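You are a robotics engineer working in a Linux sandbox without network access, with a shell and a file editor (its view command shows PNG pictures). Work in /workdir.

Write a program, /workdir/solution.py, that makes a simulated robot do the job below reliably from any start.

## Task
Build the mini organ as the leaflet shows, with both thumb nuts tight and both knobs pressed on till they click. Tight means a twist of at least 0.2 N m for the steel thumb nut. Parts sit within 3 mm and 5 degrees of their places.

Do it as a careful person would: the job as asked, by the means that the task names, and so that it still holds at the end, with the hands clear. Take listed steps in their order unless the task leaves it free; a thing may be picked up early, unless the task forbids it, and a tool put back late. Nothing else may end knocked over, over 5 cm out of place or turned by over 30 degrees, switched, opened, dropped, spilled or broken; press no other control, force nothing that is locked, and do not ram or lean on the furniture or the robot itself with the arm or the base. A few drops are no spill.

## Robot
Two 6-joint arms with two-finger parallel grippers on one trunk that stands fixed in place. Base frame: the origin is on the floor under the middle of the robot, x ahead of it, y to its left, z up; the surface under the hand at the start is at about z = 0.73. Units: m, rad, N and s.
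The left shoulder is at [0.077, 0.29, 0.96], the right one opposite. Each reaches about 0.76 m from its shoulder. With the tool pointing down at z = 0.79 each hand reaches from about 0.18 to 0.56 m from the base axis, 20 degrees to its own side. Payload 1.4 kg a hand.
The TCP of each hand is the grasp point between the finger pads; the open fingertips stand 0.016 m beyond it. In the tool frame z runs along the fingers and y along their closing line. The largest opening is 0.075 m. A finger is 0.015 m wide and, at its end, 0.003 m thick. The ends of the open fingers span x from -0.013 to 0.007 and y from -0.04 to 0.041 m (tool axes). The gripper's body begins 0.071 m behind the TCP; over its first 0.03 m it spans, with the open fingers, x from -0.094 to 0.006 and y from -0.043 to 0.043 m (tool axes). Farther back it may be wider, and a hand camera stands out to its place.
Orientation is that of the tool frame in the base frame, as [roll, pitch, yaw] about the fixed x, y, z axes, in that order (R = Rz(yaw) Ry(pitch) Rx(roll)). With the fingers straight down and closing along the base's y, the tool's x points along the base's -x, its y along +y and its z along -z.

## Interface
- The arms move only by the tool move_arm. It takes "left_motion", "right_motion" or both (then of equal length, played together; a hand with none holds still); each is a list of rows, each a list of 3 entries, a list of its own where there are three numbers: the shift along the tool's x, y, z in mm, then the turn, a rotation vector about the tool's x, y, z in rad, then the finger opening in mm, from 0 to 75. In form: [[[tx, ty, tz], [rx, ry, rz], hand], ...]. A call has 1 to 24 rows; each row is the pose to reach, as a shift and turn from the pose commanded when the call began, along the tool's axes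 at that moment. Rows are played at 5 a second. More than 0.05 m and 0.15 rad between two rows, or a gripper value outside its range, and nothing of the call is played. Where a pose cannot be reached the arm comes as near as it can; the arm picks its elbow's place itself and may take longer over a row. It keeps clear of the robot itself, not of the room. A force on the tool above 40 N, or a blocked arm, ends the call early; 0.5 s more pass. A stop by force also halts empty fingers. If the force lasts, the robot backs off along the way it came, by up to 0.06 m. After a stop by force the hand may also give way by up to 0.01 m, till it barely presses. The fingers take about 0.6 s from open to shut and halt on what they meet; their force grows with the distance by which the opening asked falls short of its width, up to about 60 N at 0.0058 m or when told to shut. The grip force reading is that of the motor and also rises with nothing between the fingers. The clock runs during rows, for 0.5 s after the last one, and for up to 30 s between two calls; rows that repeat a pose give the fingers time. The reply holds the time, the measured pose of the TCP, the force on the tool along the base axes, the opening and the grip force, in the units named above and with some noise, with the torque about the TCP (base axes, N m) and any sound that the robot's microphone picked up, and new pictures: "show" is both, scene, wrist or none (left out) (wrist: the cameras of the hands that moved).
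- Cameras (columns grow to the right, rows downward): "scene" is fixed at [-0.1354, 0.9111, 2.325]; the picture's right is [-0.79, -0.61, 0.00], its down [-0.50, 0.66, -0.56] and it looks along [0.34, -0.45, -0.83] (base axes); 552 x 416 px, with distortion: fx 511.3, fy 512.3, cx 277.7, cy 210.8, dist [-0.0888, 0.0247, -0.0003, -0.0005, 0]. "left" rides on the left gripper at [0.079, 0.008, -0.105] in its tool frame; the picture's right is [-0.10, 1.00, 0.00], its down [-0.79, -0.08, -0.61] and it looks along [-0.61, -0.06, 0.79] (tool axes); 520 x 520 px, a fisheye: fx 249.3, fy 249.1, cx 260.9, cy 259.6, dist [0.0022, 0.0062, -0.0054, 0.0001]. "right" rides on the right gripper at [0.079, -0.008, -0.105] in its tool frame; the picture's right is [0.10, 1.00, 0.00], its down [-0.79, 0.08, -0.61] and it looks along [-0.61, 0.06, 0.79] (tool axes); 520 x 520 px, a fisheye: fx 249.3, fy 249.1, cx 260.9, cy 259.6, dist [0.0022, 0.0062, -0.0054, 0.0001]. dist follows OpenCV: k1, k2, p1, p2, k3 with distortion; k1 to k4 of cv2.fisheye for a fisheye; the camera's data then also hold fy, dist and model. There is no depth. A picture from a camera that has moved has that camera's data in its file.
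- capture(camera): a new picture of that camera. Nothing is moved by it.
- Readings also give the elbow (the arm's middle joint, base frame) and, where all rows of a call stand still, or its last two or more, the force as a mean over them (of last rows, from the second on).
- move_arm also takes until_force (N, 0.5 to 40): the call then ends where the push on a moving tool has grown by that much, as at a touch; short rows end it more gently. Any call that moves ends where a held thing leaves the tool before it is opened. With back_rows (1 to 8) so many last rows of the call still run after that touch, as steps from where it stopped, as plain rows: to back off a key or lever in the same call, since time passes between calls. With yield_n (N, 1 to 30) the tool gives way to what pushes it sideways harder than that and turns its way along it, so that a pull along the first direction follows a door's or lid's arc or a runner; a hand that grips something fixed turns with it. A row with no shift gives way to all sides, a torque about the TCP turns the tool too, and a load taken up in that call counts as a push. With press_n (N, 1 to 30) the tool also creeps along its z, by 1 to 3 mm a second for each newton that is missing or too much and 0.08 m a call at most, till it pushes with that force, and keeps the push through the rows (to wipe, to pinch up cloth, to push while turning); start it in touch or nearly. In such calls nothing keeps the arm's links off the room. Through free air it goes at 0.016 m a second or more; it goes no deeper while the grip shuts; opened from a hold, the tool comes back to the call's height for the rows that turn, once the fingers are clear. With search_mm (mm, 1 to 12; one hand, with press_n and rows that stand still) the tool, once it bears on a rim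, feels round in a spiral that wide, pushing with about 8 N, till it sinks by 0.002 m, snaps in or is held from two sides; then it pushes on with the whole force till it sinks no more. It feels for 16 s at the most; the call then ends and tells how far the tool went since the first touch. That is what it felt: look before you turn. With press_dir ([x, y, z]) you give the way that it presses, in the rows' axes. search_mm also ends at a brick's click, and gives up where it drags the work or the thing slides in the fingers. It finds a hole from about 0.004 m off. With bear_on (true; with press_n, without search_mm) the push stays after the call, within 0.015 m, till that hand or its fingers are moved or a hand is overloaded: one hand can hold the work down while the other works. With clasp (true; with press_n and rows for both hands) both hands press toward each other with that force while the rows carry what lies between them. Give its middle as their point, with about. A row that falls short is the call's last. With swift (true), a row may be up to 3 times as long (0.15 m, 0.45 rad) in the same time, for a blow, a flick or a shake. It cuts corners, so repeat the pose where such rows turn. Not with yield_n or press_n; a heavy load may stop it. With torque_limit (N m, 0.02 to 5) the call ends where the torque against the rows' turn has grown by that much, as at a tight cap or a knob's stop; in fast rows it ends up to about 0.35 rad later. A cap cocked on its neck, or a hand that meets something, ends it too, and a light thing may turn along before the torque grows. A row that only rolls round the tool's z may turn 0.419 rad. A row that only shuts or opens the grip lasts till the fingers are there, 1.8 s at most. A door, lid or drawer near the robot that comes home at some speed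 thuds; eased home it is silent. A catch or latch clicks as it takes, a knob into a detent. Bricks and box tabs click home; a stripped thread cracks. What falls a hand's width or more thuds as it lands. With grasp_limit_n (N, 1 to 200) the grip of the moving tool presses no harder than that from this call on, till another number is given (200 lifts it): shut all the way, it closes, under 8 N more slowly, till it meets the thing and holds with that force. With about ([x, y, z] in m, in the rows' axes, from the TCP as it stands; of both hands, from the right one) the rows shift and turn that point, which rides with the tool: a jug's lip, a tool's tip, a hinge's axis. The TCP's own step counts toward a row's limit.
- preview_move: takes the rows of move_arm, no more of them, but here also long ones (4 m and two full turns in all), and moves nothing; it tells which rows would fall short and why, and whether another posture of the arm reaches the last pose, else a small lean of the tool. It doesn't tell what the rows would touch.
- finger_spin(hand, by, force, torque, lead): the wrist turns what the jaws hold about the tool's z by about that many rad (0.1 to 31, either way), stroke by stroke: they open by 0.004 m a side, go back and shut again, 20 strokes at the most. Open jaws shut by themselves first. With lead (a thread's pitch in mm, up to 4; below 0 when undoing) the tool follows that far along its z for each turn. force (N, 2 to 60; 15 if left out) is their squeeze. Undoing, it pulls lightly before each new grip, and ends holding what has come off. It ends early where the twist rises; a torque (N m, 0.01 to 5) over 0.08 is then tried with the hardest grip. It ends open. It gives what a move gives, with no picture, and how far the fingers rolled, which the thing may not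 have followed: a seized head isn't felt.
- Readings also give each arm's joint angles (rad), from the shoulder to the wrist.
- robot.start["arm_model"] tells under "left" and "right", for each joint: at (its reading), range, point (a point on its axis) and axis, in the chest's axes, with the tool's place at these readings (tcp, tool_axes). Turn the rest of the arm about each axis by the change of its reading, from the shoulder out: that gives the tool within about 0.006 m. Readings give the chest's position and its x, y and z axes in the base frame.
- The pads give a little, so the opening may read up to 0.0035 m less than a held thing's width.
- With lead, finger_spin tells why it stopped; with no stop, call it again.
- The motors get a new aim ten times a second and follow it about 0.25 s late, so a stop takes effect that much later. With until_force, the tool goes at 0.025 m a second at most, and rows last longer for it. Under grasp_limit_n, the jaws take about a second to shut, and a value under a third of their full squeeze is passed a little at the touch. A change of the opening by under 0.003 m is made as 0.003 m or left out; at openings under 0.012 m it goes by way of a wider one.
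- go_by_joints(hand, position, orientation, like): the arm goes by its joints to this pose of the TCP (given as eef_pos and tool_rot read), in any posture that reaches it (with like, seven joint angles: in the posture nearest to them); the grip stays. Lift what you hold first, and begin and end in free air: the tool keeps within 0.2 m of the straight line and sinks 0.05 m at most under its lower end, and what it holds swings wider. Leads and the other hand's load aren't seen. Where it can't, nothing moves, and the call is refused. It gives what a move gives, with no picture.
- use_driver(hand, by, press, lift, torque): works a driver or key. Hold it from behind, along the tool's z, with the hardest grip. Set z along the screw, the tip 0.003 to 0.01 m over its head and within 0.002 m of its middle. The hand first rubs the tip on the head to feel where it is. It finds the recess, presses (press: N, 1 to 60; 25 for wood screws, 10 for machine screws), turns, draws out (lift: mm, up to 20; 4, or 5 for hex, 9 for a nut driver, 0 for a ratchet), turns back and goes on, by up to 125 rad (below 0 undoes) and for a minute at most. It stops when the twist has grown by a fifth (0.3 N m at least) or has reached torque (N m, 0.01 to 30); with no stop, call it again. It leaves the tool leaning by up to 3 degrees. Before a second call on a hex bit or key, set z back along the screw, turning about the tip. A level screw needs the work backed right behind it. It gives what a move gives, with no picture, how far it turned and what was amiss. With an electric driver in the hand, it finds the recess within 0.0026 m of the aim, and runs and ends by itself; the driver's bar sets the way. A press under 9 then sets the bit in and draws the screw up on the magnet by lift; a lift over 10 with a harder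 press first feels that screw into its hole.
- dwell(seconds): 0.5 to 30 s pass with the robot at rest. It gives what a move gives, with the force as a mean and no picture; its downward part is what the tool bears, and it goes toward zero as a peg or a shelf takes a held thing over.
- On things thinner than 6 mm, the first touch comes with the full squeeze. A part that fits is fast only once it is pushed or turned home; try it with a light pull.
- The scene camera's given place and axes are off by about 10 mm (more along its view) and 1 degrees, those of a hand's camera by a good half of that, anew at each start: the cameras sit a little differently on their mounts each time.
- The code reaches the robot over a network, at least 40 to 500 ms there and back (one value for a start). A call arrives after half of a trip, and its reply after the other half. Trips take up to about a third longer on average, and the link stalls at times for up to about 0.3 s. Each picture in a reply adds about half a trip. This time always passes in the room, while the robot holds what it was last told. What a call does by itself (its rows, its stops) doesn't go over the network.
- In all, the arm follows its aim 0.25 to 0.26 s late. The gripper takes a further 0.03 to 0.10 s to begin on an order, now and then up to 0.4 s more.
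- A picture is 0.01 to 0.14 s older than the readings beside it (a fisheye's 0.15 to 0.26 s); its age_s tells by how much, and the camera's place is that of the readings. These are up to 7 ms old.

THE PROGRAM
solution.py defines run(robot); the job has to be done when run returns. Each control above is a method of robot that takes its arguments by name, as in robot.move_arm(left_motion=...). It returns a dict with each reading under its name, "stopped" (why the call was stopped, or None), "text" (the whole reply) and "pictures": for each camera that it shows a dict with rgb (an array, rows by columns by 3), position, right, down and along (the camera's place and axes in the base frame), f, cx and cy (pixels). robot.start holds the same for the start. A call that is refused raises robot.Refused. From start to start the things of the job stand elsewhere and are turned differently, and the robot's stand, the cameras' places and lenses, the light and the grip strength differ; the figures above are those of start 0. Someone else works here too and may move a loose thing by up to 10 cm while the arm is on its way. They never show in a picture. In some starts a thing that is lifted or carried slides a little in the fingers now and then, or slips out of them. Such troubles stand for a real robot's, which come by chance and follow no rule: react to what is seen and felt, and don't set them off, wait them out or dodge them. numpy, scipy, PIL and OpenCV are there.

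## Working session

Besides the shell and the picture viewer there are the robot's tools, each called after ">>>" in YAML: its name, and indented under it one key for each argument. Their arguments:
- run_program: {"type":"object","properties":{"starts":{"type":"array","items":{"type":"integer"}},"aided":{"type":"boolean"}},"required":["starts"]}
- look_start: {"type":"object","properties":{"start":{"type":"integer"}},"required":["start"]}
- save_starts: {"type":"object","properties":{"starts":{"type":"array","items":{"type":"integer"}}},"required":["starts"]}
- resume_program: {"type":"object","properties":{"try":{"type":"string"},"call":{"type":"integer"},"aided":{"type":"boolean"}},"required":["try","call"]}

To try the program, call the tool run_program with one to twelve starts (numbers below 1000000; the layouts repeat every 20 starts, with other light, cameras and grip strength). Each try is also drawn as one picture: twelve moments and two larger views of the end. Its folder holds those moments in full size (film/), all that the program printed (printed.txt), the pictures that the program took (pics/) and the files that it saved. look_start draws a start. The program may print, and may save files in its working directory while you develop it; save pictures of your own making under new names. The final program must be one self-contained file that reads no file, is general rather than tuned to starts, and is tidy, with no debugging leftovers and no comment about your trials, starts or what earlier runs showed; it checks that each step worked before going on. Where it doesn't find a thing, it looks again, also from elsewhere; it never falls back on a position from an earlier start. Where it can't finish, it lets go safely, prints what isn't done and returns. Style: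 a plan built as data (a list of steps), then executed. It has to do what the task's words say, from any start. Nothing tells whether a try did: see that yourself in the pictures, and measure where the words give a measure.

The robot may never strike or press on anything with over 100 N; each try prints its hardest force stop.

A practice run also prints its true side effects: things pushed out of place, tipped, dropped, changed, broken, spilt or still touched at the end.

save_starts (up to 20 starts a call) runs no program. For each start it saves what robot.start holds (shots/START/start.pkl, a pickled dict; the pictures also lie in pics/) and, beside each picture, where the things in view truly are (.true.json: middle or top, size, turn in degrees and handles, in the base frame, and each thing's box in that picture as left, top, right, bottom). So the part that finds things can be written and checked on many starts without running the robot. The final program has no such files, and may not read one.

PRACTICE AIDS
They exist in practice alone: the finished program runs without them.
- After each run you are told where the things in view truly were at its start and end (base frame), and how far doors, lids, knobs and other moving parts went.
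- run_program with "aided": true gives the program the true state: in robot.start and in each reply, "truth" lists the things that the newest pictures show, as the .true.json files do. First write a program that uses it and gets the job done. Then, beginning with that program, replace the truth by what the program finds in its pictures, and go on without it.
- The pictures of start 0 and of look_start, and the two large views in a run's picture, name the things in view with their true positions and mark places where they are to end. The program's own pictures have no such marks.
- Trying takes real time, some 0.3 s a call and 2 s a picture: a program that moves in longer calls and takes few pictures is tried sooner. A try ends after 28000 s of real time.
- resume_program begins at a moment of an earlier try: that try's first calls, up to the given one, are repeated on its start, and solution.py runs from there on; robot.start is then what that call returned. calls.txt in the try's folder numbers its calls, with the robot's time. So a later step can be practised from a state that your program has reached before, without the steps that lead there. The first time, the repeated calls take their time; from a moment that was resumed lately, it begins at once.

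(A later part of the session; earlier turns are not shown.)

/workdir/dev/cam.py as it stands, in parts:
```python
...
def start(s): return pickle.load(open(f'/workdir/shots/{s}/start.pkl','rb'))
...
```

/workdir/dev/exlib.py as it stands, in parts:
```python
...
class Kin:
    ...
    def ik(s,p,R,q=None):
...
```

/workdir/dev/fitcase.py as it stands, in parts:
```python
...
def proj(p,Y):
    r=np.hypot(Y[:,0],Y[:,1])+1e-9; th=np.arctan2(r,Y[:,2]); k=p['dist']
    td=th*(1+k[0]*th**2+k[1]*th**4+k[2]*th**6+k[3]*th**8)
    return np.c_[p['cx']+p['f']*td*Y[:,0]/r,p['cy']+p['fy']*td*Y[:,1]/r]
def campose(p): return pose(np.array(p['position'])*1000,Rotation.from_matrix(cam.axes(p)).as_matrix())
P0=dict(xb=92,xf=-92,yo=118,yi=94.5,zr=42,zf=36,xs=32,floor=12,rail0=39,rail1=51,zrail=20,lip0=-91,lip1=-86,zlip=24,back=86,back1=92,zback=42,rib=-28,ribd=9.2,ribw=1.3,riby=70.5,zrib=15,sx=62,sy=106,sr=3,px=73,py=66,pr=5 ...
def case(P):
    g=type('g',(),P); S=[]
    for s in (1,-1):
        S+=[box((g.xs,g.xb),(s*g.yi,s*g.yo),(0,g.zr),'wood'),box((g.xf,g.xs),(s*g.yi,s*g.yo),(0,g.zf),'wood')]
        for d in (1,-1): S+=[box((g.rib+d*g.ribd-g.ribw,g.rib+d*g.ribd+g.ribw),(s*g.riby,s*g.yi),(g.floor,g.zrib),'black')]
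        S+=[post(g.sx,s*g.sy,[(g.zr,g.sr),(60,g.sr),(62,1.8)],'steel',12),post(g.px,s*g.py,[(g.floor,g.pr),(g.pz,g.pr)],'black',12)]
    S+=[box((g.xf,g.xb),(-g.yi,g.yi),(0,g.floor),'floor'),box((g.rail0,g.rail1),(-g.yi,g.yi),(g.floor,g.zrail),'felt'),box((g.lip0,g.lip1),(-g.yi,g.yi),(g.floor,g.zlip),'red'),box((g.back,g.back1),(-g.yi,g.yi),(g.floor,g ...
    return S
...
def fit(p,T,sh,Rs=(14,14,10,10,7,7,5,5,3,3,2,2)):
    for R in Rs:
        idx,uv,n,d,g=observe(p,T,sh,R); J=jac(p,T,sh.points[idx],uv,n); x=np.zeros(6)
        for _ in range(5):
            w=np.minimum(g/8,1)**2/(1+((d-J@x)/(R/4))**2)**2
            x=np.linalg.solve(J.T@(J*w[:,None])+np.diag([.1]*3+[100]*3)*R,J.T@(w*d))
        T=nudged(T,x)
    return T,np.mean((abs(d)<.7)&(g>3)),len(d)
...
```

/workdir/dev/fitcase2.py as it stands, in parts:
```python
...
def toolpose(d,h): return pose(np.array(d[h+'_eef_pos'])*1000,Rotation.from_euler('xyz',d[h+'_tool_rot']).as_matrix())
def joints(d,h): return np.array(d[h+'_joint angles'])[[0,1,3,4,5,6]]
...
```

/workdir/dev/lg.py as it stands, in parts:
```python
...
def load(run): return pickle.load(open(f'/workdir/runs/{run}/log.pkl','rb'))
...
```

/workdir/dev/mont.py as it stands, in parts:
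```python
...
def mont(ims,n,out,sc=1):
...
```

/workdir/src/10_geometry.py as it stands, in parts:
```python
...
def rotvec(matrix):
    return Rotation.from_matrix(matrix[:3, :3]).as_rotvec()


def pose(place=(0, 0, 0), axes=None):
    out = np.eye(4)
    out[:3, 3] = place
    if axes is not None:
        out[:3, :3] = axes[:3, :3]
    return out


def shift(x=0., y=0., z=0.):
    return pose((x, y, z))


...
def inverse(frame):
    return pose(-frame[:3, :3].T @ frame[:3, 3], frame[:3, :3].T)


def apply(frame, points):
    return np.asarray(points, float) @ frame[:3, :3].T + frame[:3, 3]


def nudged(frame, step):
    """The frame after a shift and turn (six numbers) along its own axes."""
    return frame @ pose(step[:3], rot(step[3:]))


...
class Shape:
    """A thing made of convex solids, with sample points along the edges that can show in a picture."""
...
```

>>> run_program:
  starts: [11,12,4]
  aided: true

```text
start 11: the program ran to its end; ended at 112 s after 94 calls; force stops 0; side effects: none; picture: runs/005_start11/film.png
truly, at the start (base frame, m): mini organ case middle [0.385, 0.123, 0.769], turned -90.0 degrees; loose white key middle [0.435, 0.36, 0.746], turned -91.0 degrees; loose white key middle [0.259, 0.36, 0.746], turned -90.0 degrees; loose white key middle [0.435, 0.528, 0.746], turned -92.0 degrees; loose white key middle [0.259, 0.304, 0.746], turned -88.0 degrees; loose white key middle [0.435, 0.415, 0.746], turned -88.0 degrees; loose white key middle [0.435, 0.304, 0.746], turned -89.0 degrees; loose white key middle [0.259, 0.416, 0.746], turned -92.0 degrees; loose white key middle [0.435, 0.472, 0.746], turned -90.0 degrees; loose black key middle [0.222, 0.051, 0.751], turned 80.0 degrees; loose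 black key middle [0.236, -0.1, 0.751], turned -89.0 degrees; loose black key middle [0.236, -0.148, 0.751], turned -91.0 degrees; loose black key middle [0.227, -0.29, 0.751], turned -46.0 degrees; loose black key middle [0.32, -0.302, 0.751], turned -118.0 degrees; contact strip middle [0.219, 0.19, 0.742], turned -115.0 degrees; encoder circuit board middle [0.353, -0.122, 0.763], turned -90.0 degrees
truly, at the end (base frame, m): mini organ case middle [0.385, 0.123, 0.769], turned -90.0 degrees; loose white key middle [0.435, 0.36, 0.746], turned -91.0 degrees; loose white key middle [0.259, 0.36, 0.746], turned -90.0 degrees; loose white key middle [0.435, 0.528, 0.746], turned -92.0 degrees; loose white key middle [0.259, 0.304, 0.746], turned -88.0 degrees; loose white key middle [0.435, 0.415, 0.746], turned -88.0 degrees; loose white key middle [0.435, 0.304, 0.746], turned -89.0 degrees; loose white key middle [0.259, 0.416, 0.746], turned -92.0 degrees; loose white key middle [0.435, 0.472, 0.746], turned -90.0 degrees; loose black key middle [0.222, 0.051, 0.751], turned 80.0 degrees; loose black key middle [0.236, -0.1, 0.751], turned -89.0 degrees; loose black key middle [0.236, -0.148, 0.751], turned -91.0 degrees; loose black key middle [0.227, -0.29, 0.751], turned -46.0 degrees; loose black key middle [0.32, -0.302, 0.751], turned -118.0 degrees; contact strip middle [0.219, 0.19, 0.742], turned -115.0 degrees; encoder circuit board middle [0.353, -0.122, 0.763], turned -90.0 degrees
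wall 1798077487.6012692 2 /workdir/runs/005_start11 posix.uname_result(sysname='Linux', nodename='vm', release='7.3.0-fc-v793', version='#1 SMP PREEMPT_DYNAMIC Tue Jan  1 00:00:00 UTC 1980', machine='x86_64')




























































































































































































































































































































































































































































































































































































































































































































































































































































































































































































































































































































































































































































































































































































































































































































































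 wall 1798077487.6012692 149.9722945690155

start 12: the program crashed; ended at 37 s after 21 calls; force stops 0; side effects: none; picture: runs/005_start12/film.png
truly, at the start (base frame, m): mini organ case middle [0.385, 0.023, 0.769], turned -90.0 degrees; loose white key middle [0.435, 0.26, 0.746], turned -91.0 degrees; loose white key middle [0.259, 0.26, 0.746], turned -90.0 degrees; loose white key middle [0.436, 0.442, 0.746], turned 94.0 degrees; loose white key middle [0.24, 0.209, 0.746], turned 102.0 degrees; loose white key middle [0.435, 0.315, 0.746], turned -88.0 degrees; loose white key middle [0.435, 0.204, 0.746], turned -89.0 degrees; loose white key middle [0.234, 0.325, 0.746], turned 74.0 degrees; loose white key middle [0.487, 0.364, 0.746], turned 90.0 degrees; loose black key middle [0.236, -0.152, 0.751], turned -92.0 degrees; loose black key middle [0.219, -0.292, 0.751], turned -73.0 degrees; loose black key middle [0.236, -0.248, 0.751], turned -91.0 degrees; loose black key middle [0.229, -0.39, 0.751], turned 91.0 degrees; loose black key middle [0.403, -0.215, 0.751], turned 7.0 degrees; contact strip middle [0.23, 0.023, 0.742], turned -90.0 degrees; encoder circuit board middle [0.342, -0.293, 0.763], turned 92.0 degrees
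truly, at the end (base frame, m): mini organ case middle [0.385, 0.023, 0.769], turned -90.0 degrees; loose white key middle [0.435, 0.26, 0.746], turned -91.0 degrees; loose white key middle [0.259, 0.26, 0.746], turned -90.0 degrees; loose white key middle [0.436, 0.442, 0.746], turned 94.0 degrees; loose white key middle [0.24, 0.209, 0.746], turned 102.0 degrees; loose white key middle [0.435, 0.315, 0.746], turned -88.0 degrees; loose white key middle [0.435, 0.204, 0.746], turned -89.0 degrees; loose white key middle [0.234, 0.325, 0.746], turned 74.0 degrees; loose white key middle [0.487, 0.364, 0.746], turned 90.0 degrees; loose black key middle [0.236, -0.152, 0.751], turned -92.0 degrees; loose black key middle [0.219, -0.292, 0.751], turned -73.0 degrees; loose black key middle [0.236, -0.248, 0.751], turned -91.0 degrees; loose black key middle [0.229, -0.39, 0.751], turned 91.0 degrees; loose black key middle [0.403, -0.215, 0.751], turned 7.0 degrees; contact strip middle [0.23, 0.023, 0.742], turned -90.0 degrees; encoder circuit board middle [0.342, -0.293, 0.763], turned 92.0 degrees
.uname_result(sysname='Linux', nodename='vm', release='7.3.0-fc-v793', version='#1 SMP PREEMPT_DYNAMIC Tue Jan  1 00:00:00 UTC 1980', machine='x86_64')








































































































































































































































































































































































































































































































































































































































































































































































































































































































































































































































































































































































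



















































































































































































































































































































































































 wall 1798077487.6129918 54.6749472618103
Traceback (most recent call last):
  File "solution.py", line 94, in run
    smooth(L,[0.40,0.10,0.90],ori(yaw,0),8,'side',hold=3); cap(R,'side')
    ~~~~~~^^^^^^^^^^^^^^^^^^^^^^^^^^^^^^^^^^^^^^^^^^^^^^^
  File "solution.py", line 68, in smooth
    d=robot.move_arm(**{a.h+'_motion':[[(dp*1000*f).tolist(),(dr*f).tolist(),g] for f in s]},**kw)
Refused: the rows must be a list of 1 to 24 entries

start 4: the program ran to its end; ended at 124 s after 30 calls; force stops 0; side effects: none; picture: runs/005_start4/film.png
truly, at the start (base frame, m): mini organ case middle [0.438, -0.031, 0.769], turned -90.0 degrees; loose white key middle [0.489, 0.206, 0.746], turned -91.0 degrees; loose white key middle [0.313, 0.206, 0.746], turned -90.0 degrees; loose white key middle [0.514, 0.355, 0.746], turned -92.0 degrees; loose white key middle [0.313, 0.15, 0.746], turned -89.0 degrees; loose white key middle [0.489, 0.261, 0.746], turned -89.0 degrees; loose white key middle [0.489, 0.15, 0.746], turned -89.0 degrees; loose white key middle [0.313, 0.263, 0.746], turned -92.0 degrees; loose white key middle [0.489, 0.318, 0.746], turned -90.0 degrees; loose black key middle [0.258, -0.171, 0.751], turned -58.0 degrees; loose black key middle [0.288, -0.253, 0.751], turned 80.0 degrees; loose black key middle [0.289, -0.302, 0.751], turned -91.0 degrees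; loose black key middle [0.289, -0.349, 0.751], turned -88.0 degrees; loose black key middle [0.3, -0.429, 0.751], turned 135.0 degrees; contact strip middle [0.29, -0.005, 0.742], turned -92.0 degrees; encoder circuit board middle [0.406, -0.276, 0.763], turned -90.0 degrees
truly, at the end (base frame, m): mini organ case middle [0.438, -0.031, 0.769], turned -90.0 degrees; loose white key middle [0.489, 0.206, 0.746], turned -91.0 degrees; loose white key middle [0.313, 0.206, 0.746], turned -90.0 degrees; loose white key middle [0.514, 0.355, 0.746], turned -92.0 degrees; loose white key middle [0.313, 0.15, 0.746], turned -89.0 degrees; loose white key middle [0.489, 0.261, 0.746], turned -89.0 degrees; loose white key middle [0.489, 0.15, 0.746], turned -89.0 degrees; loose white key middle [0.313, 0.263, 0.746], turned -92.0 degrees; loose white key middle [0.489, 0.318, 0.746], turned -90.0 degrees; loose black key middle [0.258, -0.171, 0.751], turned -58.0 degrees; loose black key middle [0.288, -0.253, 0.751], turned 80.0 degrees; loose black key middle [0.289, -0.302, 0.751], turned -91.0 degrees; loose black key middle [0.289, -0.349, 0.751], turned -88.0 degrees; loose black key middle [0.3, -0.429, 0.751], turned 135.0 degrees; contact strip middle [0.29, -0.005, 0.742], turned -92.0 degrees; encoder circuit board middle [0.406, -0.276, 0.763], turned -90.0 degrees
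wall 1798077488.4305918 2 /workdir/runs/005_start4 posix.uname_result(sysname='Linux', nodename='vm', release='7.3.0-fc-v793', version='#1 SMP PREEMPT_DYNAMIC Tue Jan  1 00:00:00 UTC 1980', machine='x86_64')




























































































































































































































































































































































































































































































































































































































































































































































































































































































































































































































































































































































































































































































































































































































































































































































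 wall 1798077488.4305918 178.34114456176758
```

```bash
cd /workdir; head -1 runs/00[567]*/printed.txt
```

```text
==> runs/005_start11/printed.txt <==
wall 1798077487.6012692 2 /workdir/runs/005_start11 posix.uname_result(sysname='Linux', nodename='vm', release='7.3.0-fc-v793', version='#1 SMP PREEMPT_DYNAMIC Tue Jan  1 00:00:00 UTC 1980', machine='x86_64')

==> runs/005_start12/printed.txt <==
wall 1798077487.6129918 2 /workdir/runs/005_start12 posix.uname_result(sysname='Linux', nodename='vm', release='7.3.0-fc-v793', version='#1 SMP PREEMPT_DYNAMIC Tue Jan  1 00:00:00 UTC 1980', machine='x86_64')

==> runs/005_start4/printed.txt <==
wall 1798077488.4305918 2 /workdir/runs/005_start4 posix.uname_result(sysname='Linux', nodename='vm', release='7.3.0-fc-v793', version='#1 SMP PREEMPT_DYNAMIC Tue Jan  1 00:00:00 UTC 1980', machine='x86_64')
```

```bash
cd /workdir/dev; python3 - <<'E'
from fitcase2 import *
L=load('005_start11'); K=Kin(cam.start(11),'left')
P=dict(P0,yi=94.6,zr=43,zf=34.5,xs=31,rail0=37.2,rail1=51,lip0=-92,lip1=-86.2,back=86.2,zback=42.4,rib=-29,sx=61.5,sy=106.3,px=72)
sh=Shape(case(P));C=shift(385,123,738)
print([k for k in L[6]['d'].keys()], L[6]['d']['text'])
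x=np.r_[np.radians([-0.08,0.81,0.28,-3.61,-0.77,-0.21]),[-1.37,-0.61,6.08],np.radians([-0.1,-0.75,-0.36]),[-2.16,5.16,7.58],np.radians([0.19,-0.63,0.05])]
def fk(q):
    a,R=K.fk(q); return pose(a*1000,R)
for i,l in enumerate(L):
    if l['h']!='left': continue
    d=l['d'];s=''
    if 'left_eef_pos' in d:
        T=toolpose(d,'left');q=joints(d,'left');qc=K.ik(l['p'],l['R'],q)[0];qm=K.ik(T[:3,3]/1000,T[:3,:3],q)[0]
        s=f"{d['t']} e {np.round(T[:3,3]-l['p']*1000,1)} dq {np.round((qm-qc)*1000,1)} F {d['left_contact_force']}"
    if d.get('pictures'):
        p=pic(l);T0=nudged(np.eye(4),x[12:18])@fk(q+x[:6])@inverse(fk(q))@nudged(campose(p),x[6:12])
        T1,sc,n=fit(p,inverse(C)@T0,sh,(7,5,5,3,3,2,2,1.5));E=C@T1@inverse(T0)
        s+=f" PIC {sc:.2f} {np.degrees(rotvec(E))} {apply(E,T[:3,3])-T[:3,3]}"
    print(i,l['tag'],l['n'],f"{l['wall']:.1f}s",s)
E
```

```text
['stopped', 'text', 'taken', 'truth', 'pictures'] taken
1 dyn 8 2.1s 4.8 e [-0.6  1.5  1.3] dq [-1.4 -7.3  7.1 -1.1  2.2 -5. ] F [1.6, -0.8, -0.3]
2 dwell 0 1.0s 6.1 e [-0.7  1.5  1.2] dq [-1.6 -5.6  4.9  1.3  1.5 -5.2] F [-1.7, 0.8, 0.4]
3 dwell 0 1.8s 7.3 e [-0.7  1.5  1.1] dq [-1.6 -5.5  5.1  1.   1.5 -5.2] F [-1.3, 0.9, -0.2]
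4 dyn 3 2.7s 8.7 e [-0.6  0.6  3.3] dq [-0.3 -5.9 -1.7  8.1  1.5  1.3] F [-7.1, 1.7, -0.1] PIC 0.38 [ 1.82 -0.42  0.9 ] [-1.98 -4.85 -1.34]
5 dwell 0 1.0s 10.1 e [-1.   0.4  2.2] dq [ 0.3 -8.4  7.6  1.4  1.5  1.9] F [0.5, 0.2, 0.2]
6 cap 0 1.4s  PIC 0.84 [ 0.25  0.06 -0.05] [ 0.6  -1.18 -0.86]
7 dwell 0 1.1s 11.6 e [-1.   0.4  2.1] dq [ 0.3 -8.4  8.   1.   1.5  1.9] F [-0.5, 0.6, 0.4]
8 dwell 0 3.3s 15.4 e [-1.   0.5  2.1] dq [ 0.1 -8.7  8.5  0.7  1.5  1.7] F [-0.2, 0.4, 0.7]
9 cap 0 1.5s  PIC 0.85 [ 0.19  0.03 -0.05] [ 0.58 -0.96 -0.92]
10 dyn 3 2.4s 17.1 e [-3.4  3.4 -5.1] dq [-3.5  7.9 10.2  0.9  1.4 -3.2] F [1.3, -0.2, -0.2] PIC 0.89 [0.33 0.76 0.02] [ 0.32  2.19 -5.3 ]
11 dwell 0 1.3s 18.5 e [-4.3  3.8 -5.9] dq [-4.   8.9 12.5  1.3 -0.1 -5.6] F [-1.7, 0.9, -0.8]
12 cap 0 1.4s  PIC 0.89 [-0.03 -0.11  0.07] [ 2.23  0.37 -0.81]
13 dwell 0 1.0s 20.1 e [-4.2  3.7 -5.8] dq [-3.8  9.3 11.4  2.  -0.1 -5.5] F [-1.9, 1.1, -1.8]
14 dwell 0 2.9s 23.9 e [-3.8  3.5 -5.5] dq [-3.5  8.8 10.6  1.4  0.6 -5.2] F [-2.1, 1.8, -1.0]
15 cap 0 1.8s  PIC 0.90 [-0.03 -0.11  0.05] [ 2.25  0.31 -0.82]
16 dyn 8 3.3s 26.6 e [-0.2 -0.8  2.6] dq [ 2.1 -7.1  2.8  0.7  1.8  3.6] F [0.1, 0.2, 1.2] PIC 0.85 [ 0.11  0.06 -0.12] [ 0.6  -1.05 -0.73]
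17 dwell 0 1.3s 27.9 e [-0.1 -0.7  2.7] dq [ 1.8 -6.6  1.4  1.6  1.8  3.4] F [0.5, -0.9, 0.8]
18 cap 0 1.5s  PIC 0.84 [ 0.12  0.06 -0.11] [ 0.54 -0.98 -0.75]
19 dwell 0 1.2s 29.5 e [-0.1 -0.7  2.6] dq [ 1.8 -6.6  1.8  1.2  1.8  3.4] F [0.9, 1.2, 0.1]
20 dwell 0 3.6s 33.3 e [-0.1 -0.6  2.5] dq [ 1.6 -6.9  2.8  0.5  1.8  3.2] F [0.5, -0.3, 0.7]
21 cap 0 1.6s  PIC 0.84 [ 0.15  0.09 -0.09] [ 0.49 -0.96 -0.78]
22 dyn 8 3.6s 36.0 e [-0.4  1.4 -1.7] dq [-2.2  6.7 -3.7  4.8  0.6 -2.8] F [4.6, -1.7, -0.3] PIC 0.89 [-0.05 -0.08  0.07] [ 3.    0.56 -0.96]
23 dwell 0 1.5s 37.4 e [-0.5  1.5 -2. ] dq [-2.3  6.5 -2.1  3.4  0.6 -2.9] F [2.3, -0.3, 0.0]
24 cap 0 1.5s  PIC 0.91 [-0.11 -0.15  0.06] [ 2.42  0.7  -0.59]
25 dwell 0 1.1s 39.0 e [-0.5  1.5 -1.9] dq [-2.3  6.3 -2.2  3.7  0.6 -2.9] F [1.9, -0.1, -0.5]
26 dwell 0 2.9s 42.7 e [-0.6  1.4 -1.9] dq [-2.1  6.1 -1.8  3.6  0.6 -2.7] F [1.7, 0.2, -0.3]
27 cap 0 2.0s  PIC 0.90 [-0.06 -0.16  0.08] [ 2.38  0.62 -0.51]
28 dyn 11 3.9s 46.1 e [-0.6  1.4 -1.4] dq [ 1.5  6.1  0.  -3.  12.3  3.1] F [0.7, 0.0, 1.2] PIC 0.70 [-0.05 -0.33 -0.2 ] [ 2.89 -2.8  -0.83]
29 dwell 0 1.0s 47.4 e [-0.6  1.2 -1.4] dq [ 2.2  5.9  0.3 -3.1 12.3  3.7] F [1.5, -0.4, -0.2]
30 cap 0 1.6s  PIC 0.70 [-0.05 -0.26 -0.2 ] [ 2.22 -1.51 -1.05]
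31 dwell 0 1.0s 49.1 e [-0.6  1.2 -1.4] dq [ 2.2  5.9  0.3 -3.1 12.3  3.7] F [0.8, -0.2, 0.7]
32 dwell 0 3.2s 52.8 e [-0.7  1.2 -1.4] dq [ 2.   5.6  0.7 -3.2 12.3  3.6] F [1.5, 0.1, 0.2]
33 cap 0 1.5s  PIC 0.69 [-0.05 -0.25 -0.22] [ 2.32 -1.47 -0.99]
34 dyn 16 4.9s 57.1 e [0.6 1.6 1. ] dq [-3.6 -3.6  2.  -0.4  0.4 -4. ] F [-2.1, -0.2, -0.1] PIC 0.89 [-0.04 -0.15  0.11] [ 2.42  0.79 -0.39]
35 dwell 0 1.6s 58.5 e [0.7 1.6 1.1] dq [-3.7 -3.3  1.1  0.3  0.4 -4.1] F [-1.5, 0.9, 0.4]
36 cap 0 1.5s  PIC 0.89 [-0.01 -0.19  0.1 ] [ 2.44  0.4  -0.58]
37 dwell 0 1.1s 60.1 e [0.7 1.6 1.1] dq [-3.7 -3.3  1.1  0.3  0.4 -4.1] F [0.0, 0.9, -0.7]
38 dwell 0 2.5s 63.9 e [0.8 1.5 1.1] dq [-3.4 -3.8  1.7 -0.8  0.8 -3.8] F [0.1, 0.5, 0.1]
39 cap 0 2.0s  PIC 0.90 [ 0.01 -0.18  0.09] [ 2.46  0.31 -0.6 ]
40 step0 1 1.1s 65.2 e [0.4 1.2 0.4] dq [-2.6 -3.   3.4 -2.4  0.4 -3. ] F [-1.2, 0.6, -0.1]
41 step0 1 1.0s 66.2 e [-0.1  0.8  1.2] dq [-1.4 -5.3  4.2 -0.9  0.4 -1.8] F [-6.5, 1.8, 0.0]
42 step0 1 1.0s 67.1 e [0.  0.4 1.4] dq [-0.6 -4.5  1.9  0.5  0.4 -1. ] F [-2.4, 1.1, -0.2]
43 step0 1 1.0s 68.1 e [0.8 0.2 1.1] dq [-0.9 -0.6 -3.8  2.4  0.4 -1.3] F [-3.1, 1.7, 0.4]
44 step0 1 1.0s 69.0 e [ 0.5 -0.1  0.7] dq [-0.3 -2.3  0.7 -1.8 -0.3 -0.7] F [-1.8, 0.8, 0.1]
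45 step0 1 1.7s 70.0 e [0.3 0.3 1.4] dq [-1.1 -4.7  2.3 -0.9 -0.3  0.5] F [-1.2, 0.2, 0.5]
46 step0 1 1.1s 70.9 e [ 0.7 -0.2  1.1] dq [-0.4 -1.9 -1.5  0.1 -0.3  1.2] F [-2.2, 0.9, -0.5]
47 step0 1 1.1s 71.9 e [-0.2 -0.3  1.2] dq [ 0.5 -5.5  4.6 -2.4 -0.3  2.1] F [-1.6, 0.7, -0.8]
48 cap 0 2.0s  PIC 0.89 [ 0.07 -0.01  0.04] [ 1.97 -0.63 -0.58]
49 step0 1 1.2s 73.2 e [ 0.8 -0.3  1.2] dq [-0.3 -1.5 -2.8  0.9 -0.3  1.3] F [-0.5, 0.5, 0.1]
50 step0 1 1.0s 74.1 e [ 0.8 -0.3  0.2] dq [-0.1  1.2 -3.3  0.1  0.4  1.5] F [0.4, 0.0, 0.8]
51 step0 1 1.8s 75.1 e [-0.1  0.1 -1. ] dq [-0.1  5.4 -4.9  3.8 -0.1 -0.5] F [1.5, 0.6, 0.0]
52 step0 1 1.1s 76.0 e [-0.4  0.6 -1.9] dq [-0.6  8.3 -5.8  5.4  0.6 -1.2] F [1.3, 0.4, 0.6]
53 step0 1 1.2s 77.0 e [-1.2  0.7 -2.2] dq [-0.1  5.3  0.8  1.7  0.6 -0.7] F [1.6, 0.0, -0.6]
54 step0 1 1.1s 77.9 e [-0.8  1.1 -2.1] dq [-1.3  6.1 -1.   2.8  0.6 -1.9] F [2.3, -0.5, -1.0]
55 step0 1 1.1s 78.9 e [-0.4  1.2 -2.3] dq [-2.1  9.7 -6.3  6.3 -0.2 -2.7] F [2.2, -0.1, -0.3]
56 step0 1 1.1s 79.9 e [-0.2  1.7 -2. ] dq [-3.   7.3 -3.6  4.1  0.6 -3.6] F [1.4, -0.7, -0.5]
57 cap 0 2.8s  PIC 0.90 [-0.09 -0.15  0.06] [ 2.41  0.57 -0.54]
58 step1 1 1.2s 81.2 e [-0.7  1.5 -1.9] dq [-2.5  7.6 -4.1  6.2 -0.1 -3.1] F [1.5, -1.1, 0.6]
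59 step1 1 1.1s 82.2 e [-0.6  0.7 -1.9] dq [-0.9  9.3 -7.1  7.5 -0.1 -1.5] F [1.9, -0.4, 0.6]
60 step1 1 1.1s 83.1 e [-0.6  0.2 -1.9] dq [-0.1  9.9 -8.3  8.  -0.2  1.5] F [1.9, -0.6, -0.4]
61 step1 1 1.1s 84.1 e [-1.8 -0.1 -2. ] dq [ 1.5  5.8 -0.5  4.4 -0.1  3.1] F [1.5, -1.3, 0.3]
62 step1 1 1.0s 85.0 e [-1.7 -0.2 -2.1] dq [ 1.7  6.5 -1.3  4.5 -0.1  3.2] F [0.5, -0.9, -0.8]
63 step1 1 1.8s 86.0 e [-1.9 -0.2 -2.1] dq [ 1.8  5.7  0.1  3.8 -0.1  3.4] F [1.5, -0.7, 0.2]
64 step1 1 1.0s 86.9 e [-1.5 -0.2 -2.3] dq [ 1.5  7.5 -2.3  4.4 -0.1  3.1] F [0.1, 0.2, -0.3]
65 step1 1 1.0s 87.9 e [-1.6 -1.2 -2.3] dq [ 3.6  8.7 -4.4  5.4 -0.1  5.2] F [0.6, -0.9, -0.6]
66 cap 0 1.8s  PIC 0.90 [-0.06 -0.12 -0.14] [ 1.54 -1.44 -0.54]
67 step1 1 1.2s 89.2 e [-1.6 -0.2 -2.3] dq [ 1.6  7.1 -1.6  4.1 -0.1  3.1] F [0.5, -1.1, -0.2]
68 step1 1 1.1s 90.2 e [-1.9  0.4 -2.5] dq [ 0.8  5.4  2.3  2.  -0.1  0.2] F [-1.8, 1.0, -0.2]
69 step1 1 1.8s 91.1 e [-1.3  0.6 -1.8] dq [ 0.3  2.6  3.8 -0.4  1.4  0.9] F [-0.7, -0.1, -0.4]
70 step1 1 1.1s 92.0 e [-1.4  1.2 -1.8] dq [-0.6  1.4  6.  -1.3  1.4 -2.2] F [1.0, 0.8, 0.3]
71 step1 1 1.1s 93.0 e [ 0.1  0.9 -0.3] dq [-1.7 -0.4  2.  -1.3  0.6 -2.3] F [-1.8, 0.4, 0.8]
72 step1 1 1.1s 94.0 e [0. 1. 0.] dq [-1.8 -1.3  2.4 -0.8  0.5 -2.4] F [-0.8, 1.2, -1.1]
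73 step1 1 1.1s 94.9 e [0. 2. 0.] dq [-3.8 -3.   5.3 -2.1  0.5 -4.4] F [-0.1, 0.0, 1.1]
74 step1 1 1.1s 95.8 e [0.8 1.  1.1] dq [-2.2 -1.6 -2.1  2.   1.3 -2.8] F [-1.8, 0.8, -0.6]
75 cap 0 2.2s  PIC 0.89 [-0.06 -0.16  0.11] [ 2.38  0.62 -0.65]
76 step2 1 1.2s 97.2 e [0.8 1.1 0.2] dq [-2.4 -0.6 -0.1 -0.9  1.3 -3. ] F [0.0, 0.3, -0.5]
77 step2 1 1.0s 98.1 e [ 0.5  1.9 -0.6] dq [-4.   2.2 -1.2  1.4  0.7 -4.6] F [-4.4, 2.8, -0.4]
78 step2 1 1.1s 99.1 e [ 0.5  0.9 -0.8] dq [-2.   1.7  0.2 -1.7  0.5 -2.6] F [-2.4, 1.3, 0.0]
79 step2 1 1.1s 100.1 e [ 1.   2.1 -0.8] dq [-5.   4.  -3.4  1.9  0.7 -3.4] F [2.8, -0.6, -0.2]
80 step2 1 1.2s 101.0 e [ 0.4  1.  -1.1] dq [-2.1  3.9 -2.1  0.6  0.7 -2.7] F [4.1, -0.9, -0.5]
81 step2 1 1.8s 102.0 e [ 0.1  1.4 -2.2] dq [-2.8  4.3  1.8 -2.8  0.3 -3.3] F [0.1, -0.1, 0.0]
82 step2 1 1.1s 102.9 e [-0.3  1.5 -3. ] dq [-2.2  6.3  2.  -2.3  1.4 -2.8] F [-0.1, 0.4, 0.2]
83 step2 1 1.1s 103.9 e [-0.3  1.4 -2.9] dq [-2.4  8.2 -1.5  1.1  0.6 -1.8] F [-0.5, 0.2, -0.4]
84 cap 0 1.7s  PIC 0.89 [-0.07 -0.11  0.07] [ 2.61  0.42 -0.54]
85 step2 1 1.3s 105.2 e [-0.4  1.4 -2. ] dq [-2.   4.8  0.5  0.6  1.4 -1.5] F [1.9, -0.5, 0.1]
86 step2 1 1.1s 106.2 e [-0.3  1.4 -1.2] dq [-2.1  4.3 -1.8  3.5  1.4 -1.5] F [-0.5, 0.9, 0.7]
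87 step2 1 1.2s 107.2 e [-0.4  1.2 -1.1] dq [-2.3  3.3 -0.5  2.4 -0.5 -1.7] F [1.2, 0.1, 0.5]
88 step2 1 1.9s 108.2 e [-0.5  1.4 -0.9] dq [-2.6  2.4  0.4  2.5 -0.5 -2. ] F [2.3, 0.0, 0.3]
89 step2 1 1.1s 109.1 e [-0.5  1.4 -0.4] dq [-2.4 -0.2  2.6  1.   0.3 -1.8] F [0.7, -0.4, 0.5]
90 step2 1 1.1s 110.1 e [-0.3  1.2 -0.4] dq [-1.9  1.1  0.3  2.   0.3 -3.5] F [-2.3, 1.3, -0.2]
91 step2 1 1.2s 111.0 e [0.  1.  0.4] dq [-1.5 -0.4 -0.8  2.7  1.1 -3.1] F [-3.8, 1.1, 1.1]
92 step2 1 1.1s 112.0 e [0.4 0.9 1.7] dq [-1.8 -1.6 -4.1  6.   0.5 -3.4] F [1.0, 0.1, 0.8]
93 cap 0 1.7s  PIC 0.89 [-0.1  -0.12  0.06] [ 2.42  0.71 -0.66]
```

```bash
cd /workdir/dev; python3 - <<'E'
from fitcase2 import *
L=load('005_start12')
print([(i,l['tag'],l['h'],l['d'].get(l['h']+'_finger_gap'),l['d'].get(l['h']+'_grip_force')) for i,l in enumerate(L)])
def crop(i,x0,x1,y0,y1,sc):
    im=(255*(pic(L[i])['rgb'][y0:y1,x0:x1,::-1]/255.)**.55).astype(np.uint8)
    return cv2.resize(im,None,fx=sc,fy=sc,interpolation=cv2.INTER_CUBIC)
mont([crop(i,80,460,190,430,2.4) for i in (2,4,5,7)],2,'v/a.png')
mont([crop(i,100,420,0,300,1.8) for i in (13,17,19)],3,'v/b.png')
E
```

```text
[(0, 'fing', 'left', 0.075, 0.1), (1, 'fing', 'right', 0.075, 0.0), (2, 'fing', 'left', 0.075, 0.0), (3, 'fing', 'left', 0.0499, 0.0), (4, 'fing', 'left', 0.0251, 0.0), (5, 'fing', 'left', 0.0121, 0.0), (6, 'fing', 'left', 0.0, 42.3), (7, 'fing', 'right', 0.075, 0.0), (8, 'fing', 'right', 0.0499, 0.1), (9, 'fing', 'right', 0.0251, 0.1), (10, 'fing', 'right', 0.0121, 0.0), (11, 'fing', 'right', 0.0, 42.6), (12, 'side', 'left', 0.0299, 0.0), (13, 'side', 'right', 0.0748, 0.0), (14, 'side', 'left', 0.0299, 0.0), (15, 'side', 'right', None, None), (16, 'side', 'left', 0.0299, 0.1), (17, 'side', 'right', None, None), (18, 'side', 'left',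 0.0299, 0.1), (19, 'side', 'right', None, None)]
```

View /workdir/dev/v/a.png

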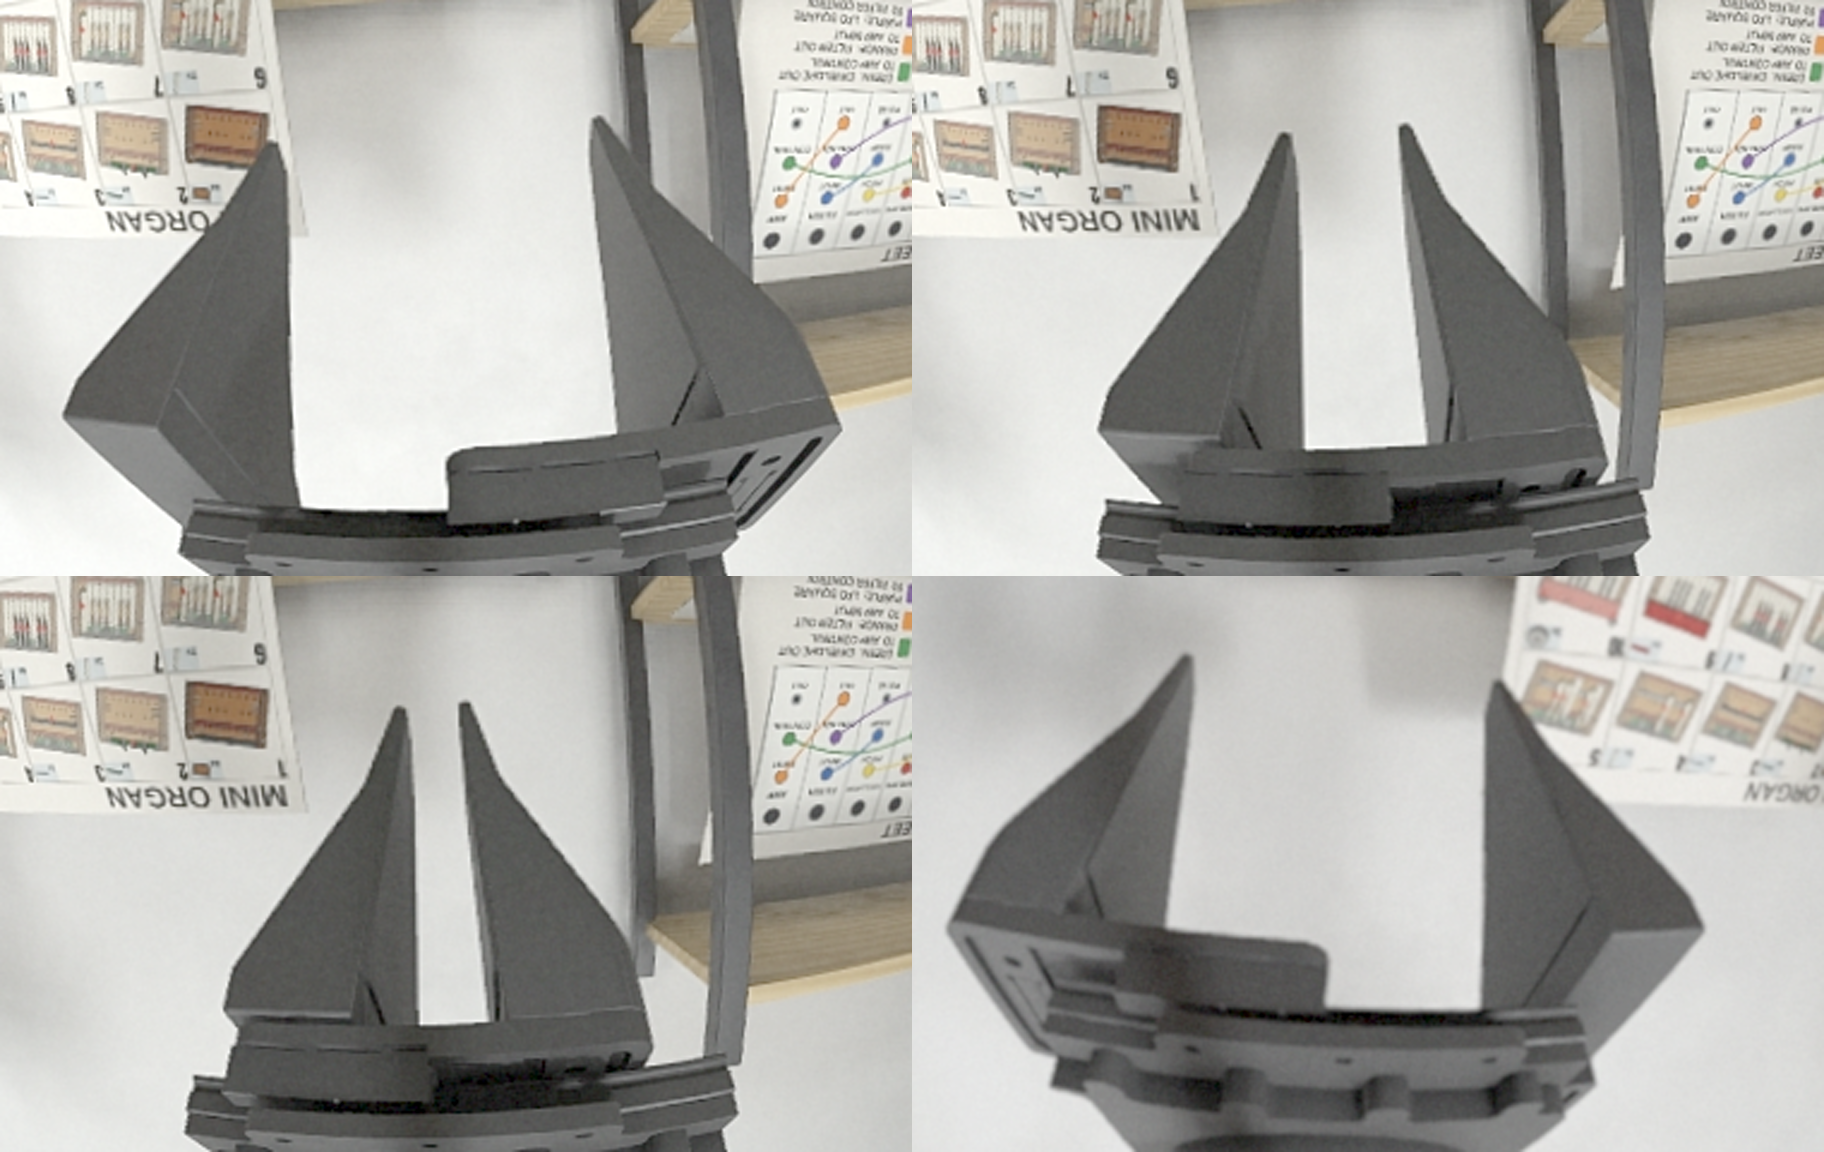

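View /workdir/dev/v/b.png

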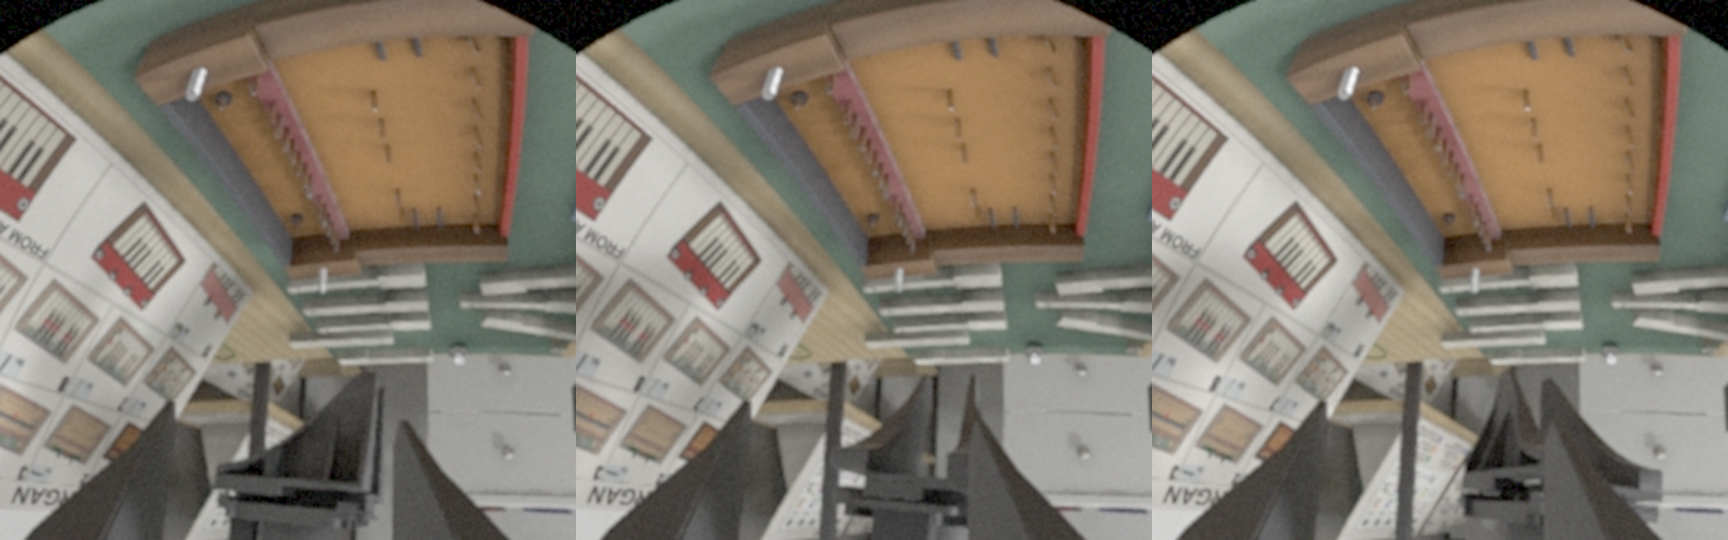

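```bash
cd /workdir/dev; cat > fing.py <<'E'
from fitcase2 import *
L=load('005_start12')
A={2:((0,0),75,dict(tip=((274,143),(596,117)),bi=((158,428),(724,416)),bo=((63,413),(833,397)),kink=((77,380),None),lo=(None,(842,428)))),
4:((912,0),25.1,dict(tip=((1289,133),(1401,124)),bi=((1222,437),(1467,441)),bo=((1098,431),(1598,427)),kink=((1112,390),None),lo=(None,(1608,466)))),
5:((0,576),12.1,dict(tip=((405,708),(461,703)),bi=((351,1017),(504,1020)),bo=((224,1009),(643,1006)),kink=((236,968),None),lo=(None,(653,1047))))}
M0=inverse(toolpose(L[2]['d'],'left'))@campose(pic(L[2])); print(M0)
N=['tip','bi','bo','kink','lo'];X0=np.array([[6,0,16],[6,0,-66],[6,25,-66],[6,25,-58],[6,25,-71]],float)
def res(x):
    M=nudged(M0,x[:6]);X=x[6:].reshape(-1,3);r=[]
    for i,(o,g,a) in A.items():
        for k,n in enumerate(N):
            for s,q in zip((-1,1),a[n]):
                if q: r+=list(proj(pic(L[i]),apply(inverse(M),[[X[k,0],s*(g/2+X[k,1]),X[k,2]]]))[0]-((np.array(q)-o+.5)/2.4-.5+[80,190]))
    return np.r_[r,x[:3]/30,x[3:6]/.03,X[0]-[6,0,16],X[1,1]]
s=least_squares(res,np.r_[np.zeros(6),X0.ravel()]);print(s.fun.std(),s.x[:3],np.degrees(s.x[3:6]),s.x[6:].reshape(-1,3))
M=nudged(M0,s.x[:6]);p=pic(L[2]);im=(255*(p['rgb'][...,::-1]/255.)**.55).astype(np.uint8)
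def ortho(f,a0,a1,b0,b1,sc=7,im=im):
    a,b=np.meshgrid(np.arange(a0,a1,1/sc),np.arange(b0,b1,1/sc));uv=proj(p,apply(inverse(M),f(a.ravel(),b.ravel()))).reshape(*a.shape,2).astype(np.float32)
    o=cv2.remap(im,uv[...,0],uv[...,1],cv2.INTER_CUBIC)
    for v in range(-100,101,10):
        if a0<=v<a1: o[::3,int((v-a0)*sc)]=(0,0,255);cv2.putText(o,str(v),(int((v-a0)*sc),10),0,.4,(255,0,0))
        if b0<=v<b1: o[int((v-b0)*sc),::3]=(0,0,255);cv2.putText(o,str(v),(0,int((v-b0)*sc)),0,.4,(255,0,0))
    return o
im2=(255*(pic(L[4])['rgb'][...,::-1]/255.)**.55).astype(np.uint8)
mont([ortho(lambda a,b:np.c_[a,a*0-37.5,b],-80,15,-75,22),ortho(lambda a,b:np.c_[a,a*0+37.5,b],-80,15,-75,22),ortho(lambda a,b:np.c_[a*0+6,-a-12.5,b],-10,40,-75,22,im=im2)],3,'v/a.png')
E
python3 fing.py
```

```text
[[  -0.1    -0.79   -0.61   79.16]
 [   1.     -0.08   -0.06    7.65]
 [  -0.     -0.61    0.79 -105.26]
 [   0.      0.      0.      1.  ]]
1.0590028737805837 [-0.12 -7.52  7.2 ] [-0.03 -0.11 -1.32] [[  6.    -0.02  15.99]
 [  4.52   4.42 -57.92]
 [  3.84  24.17 -57.63]
 [  3.63  24.1  -49.63]
 [  2.36  24.71 -63.68]]
```

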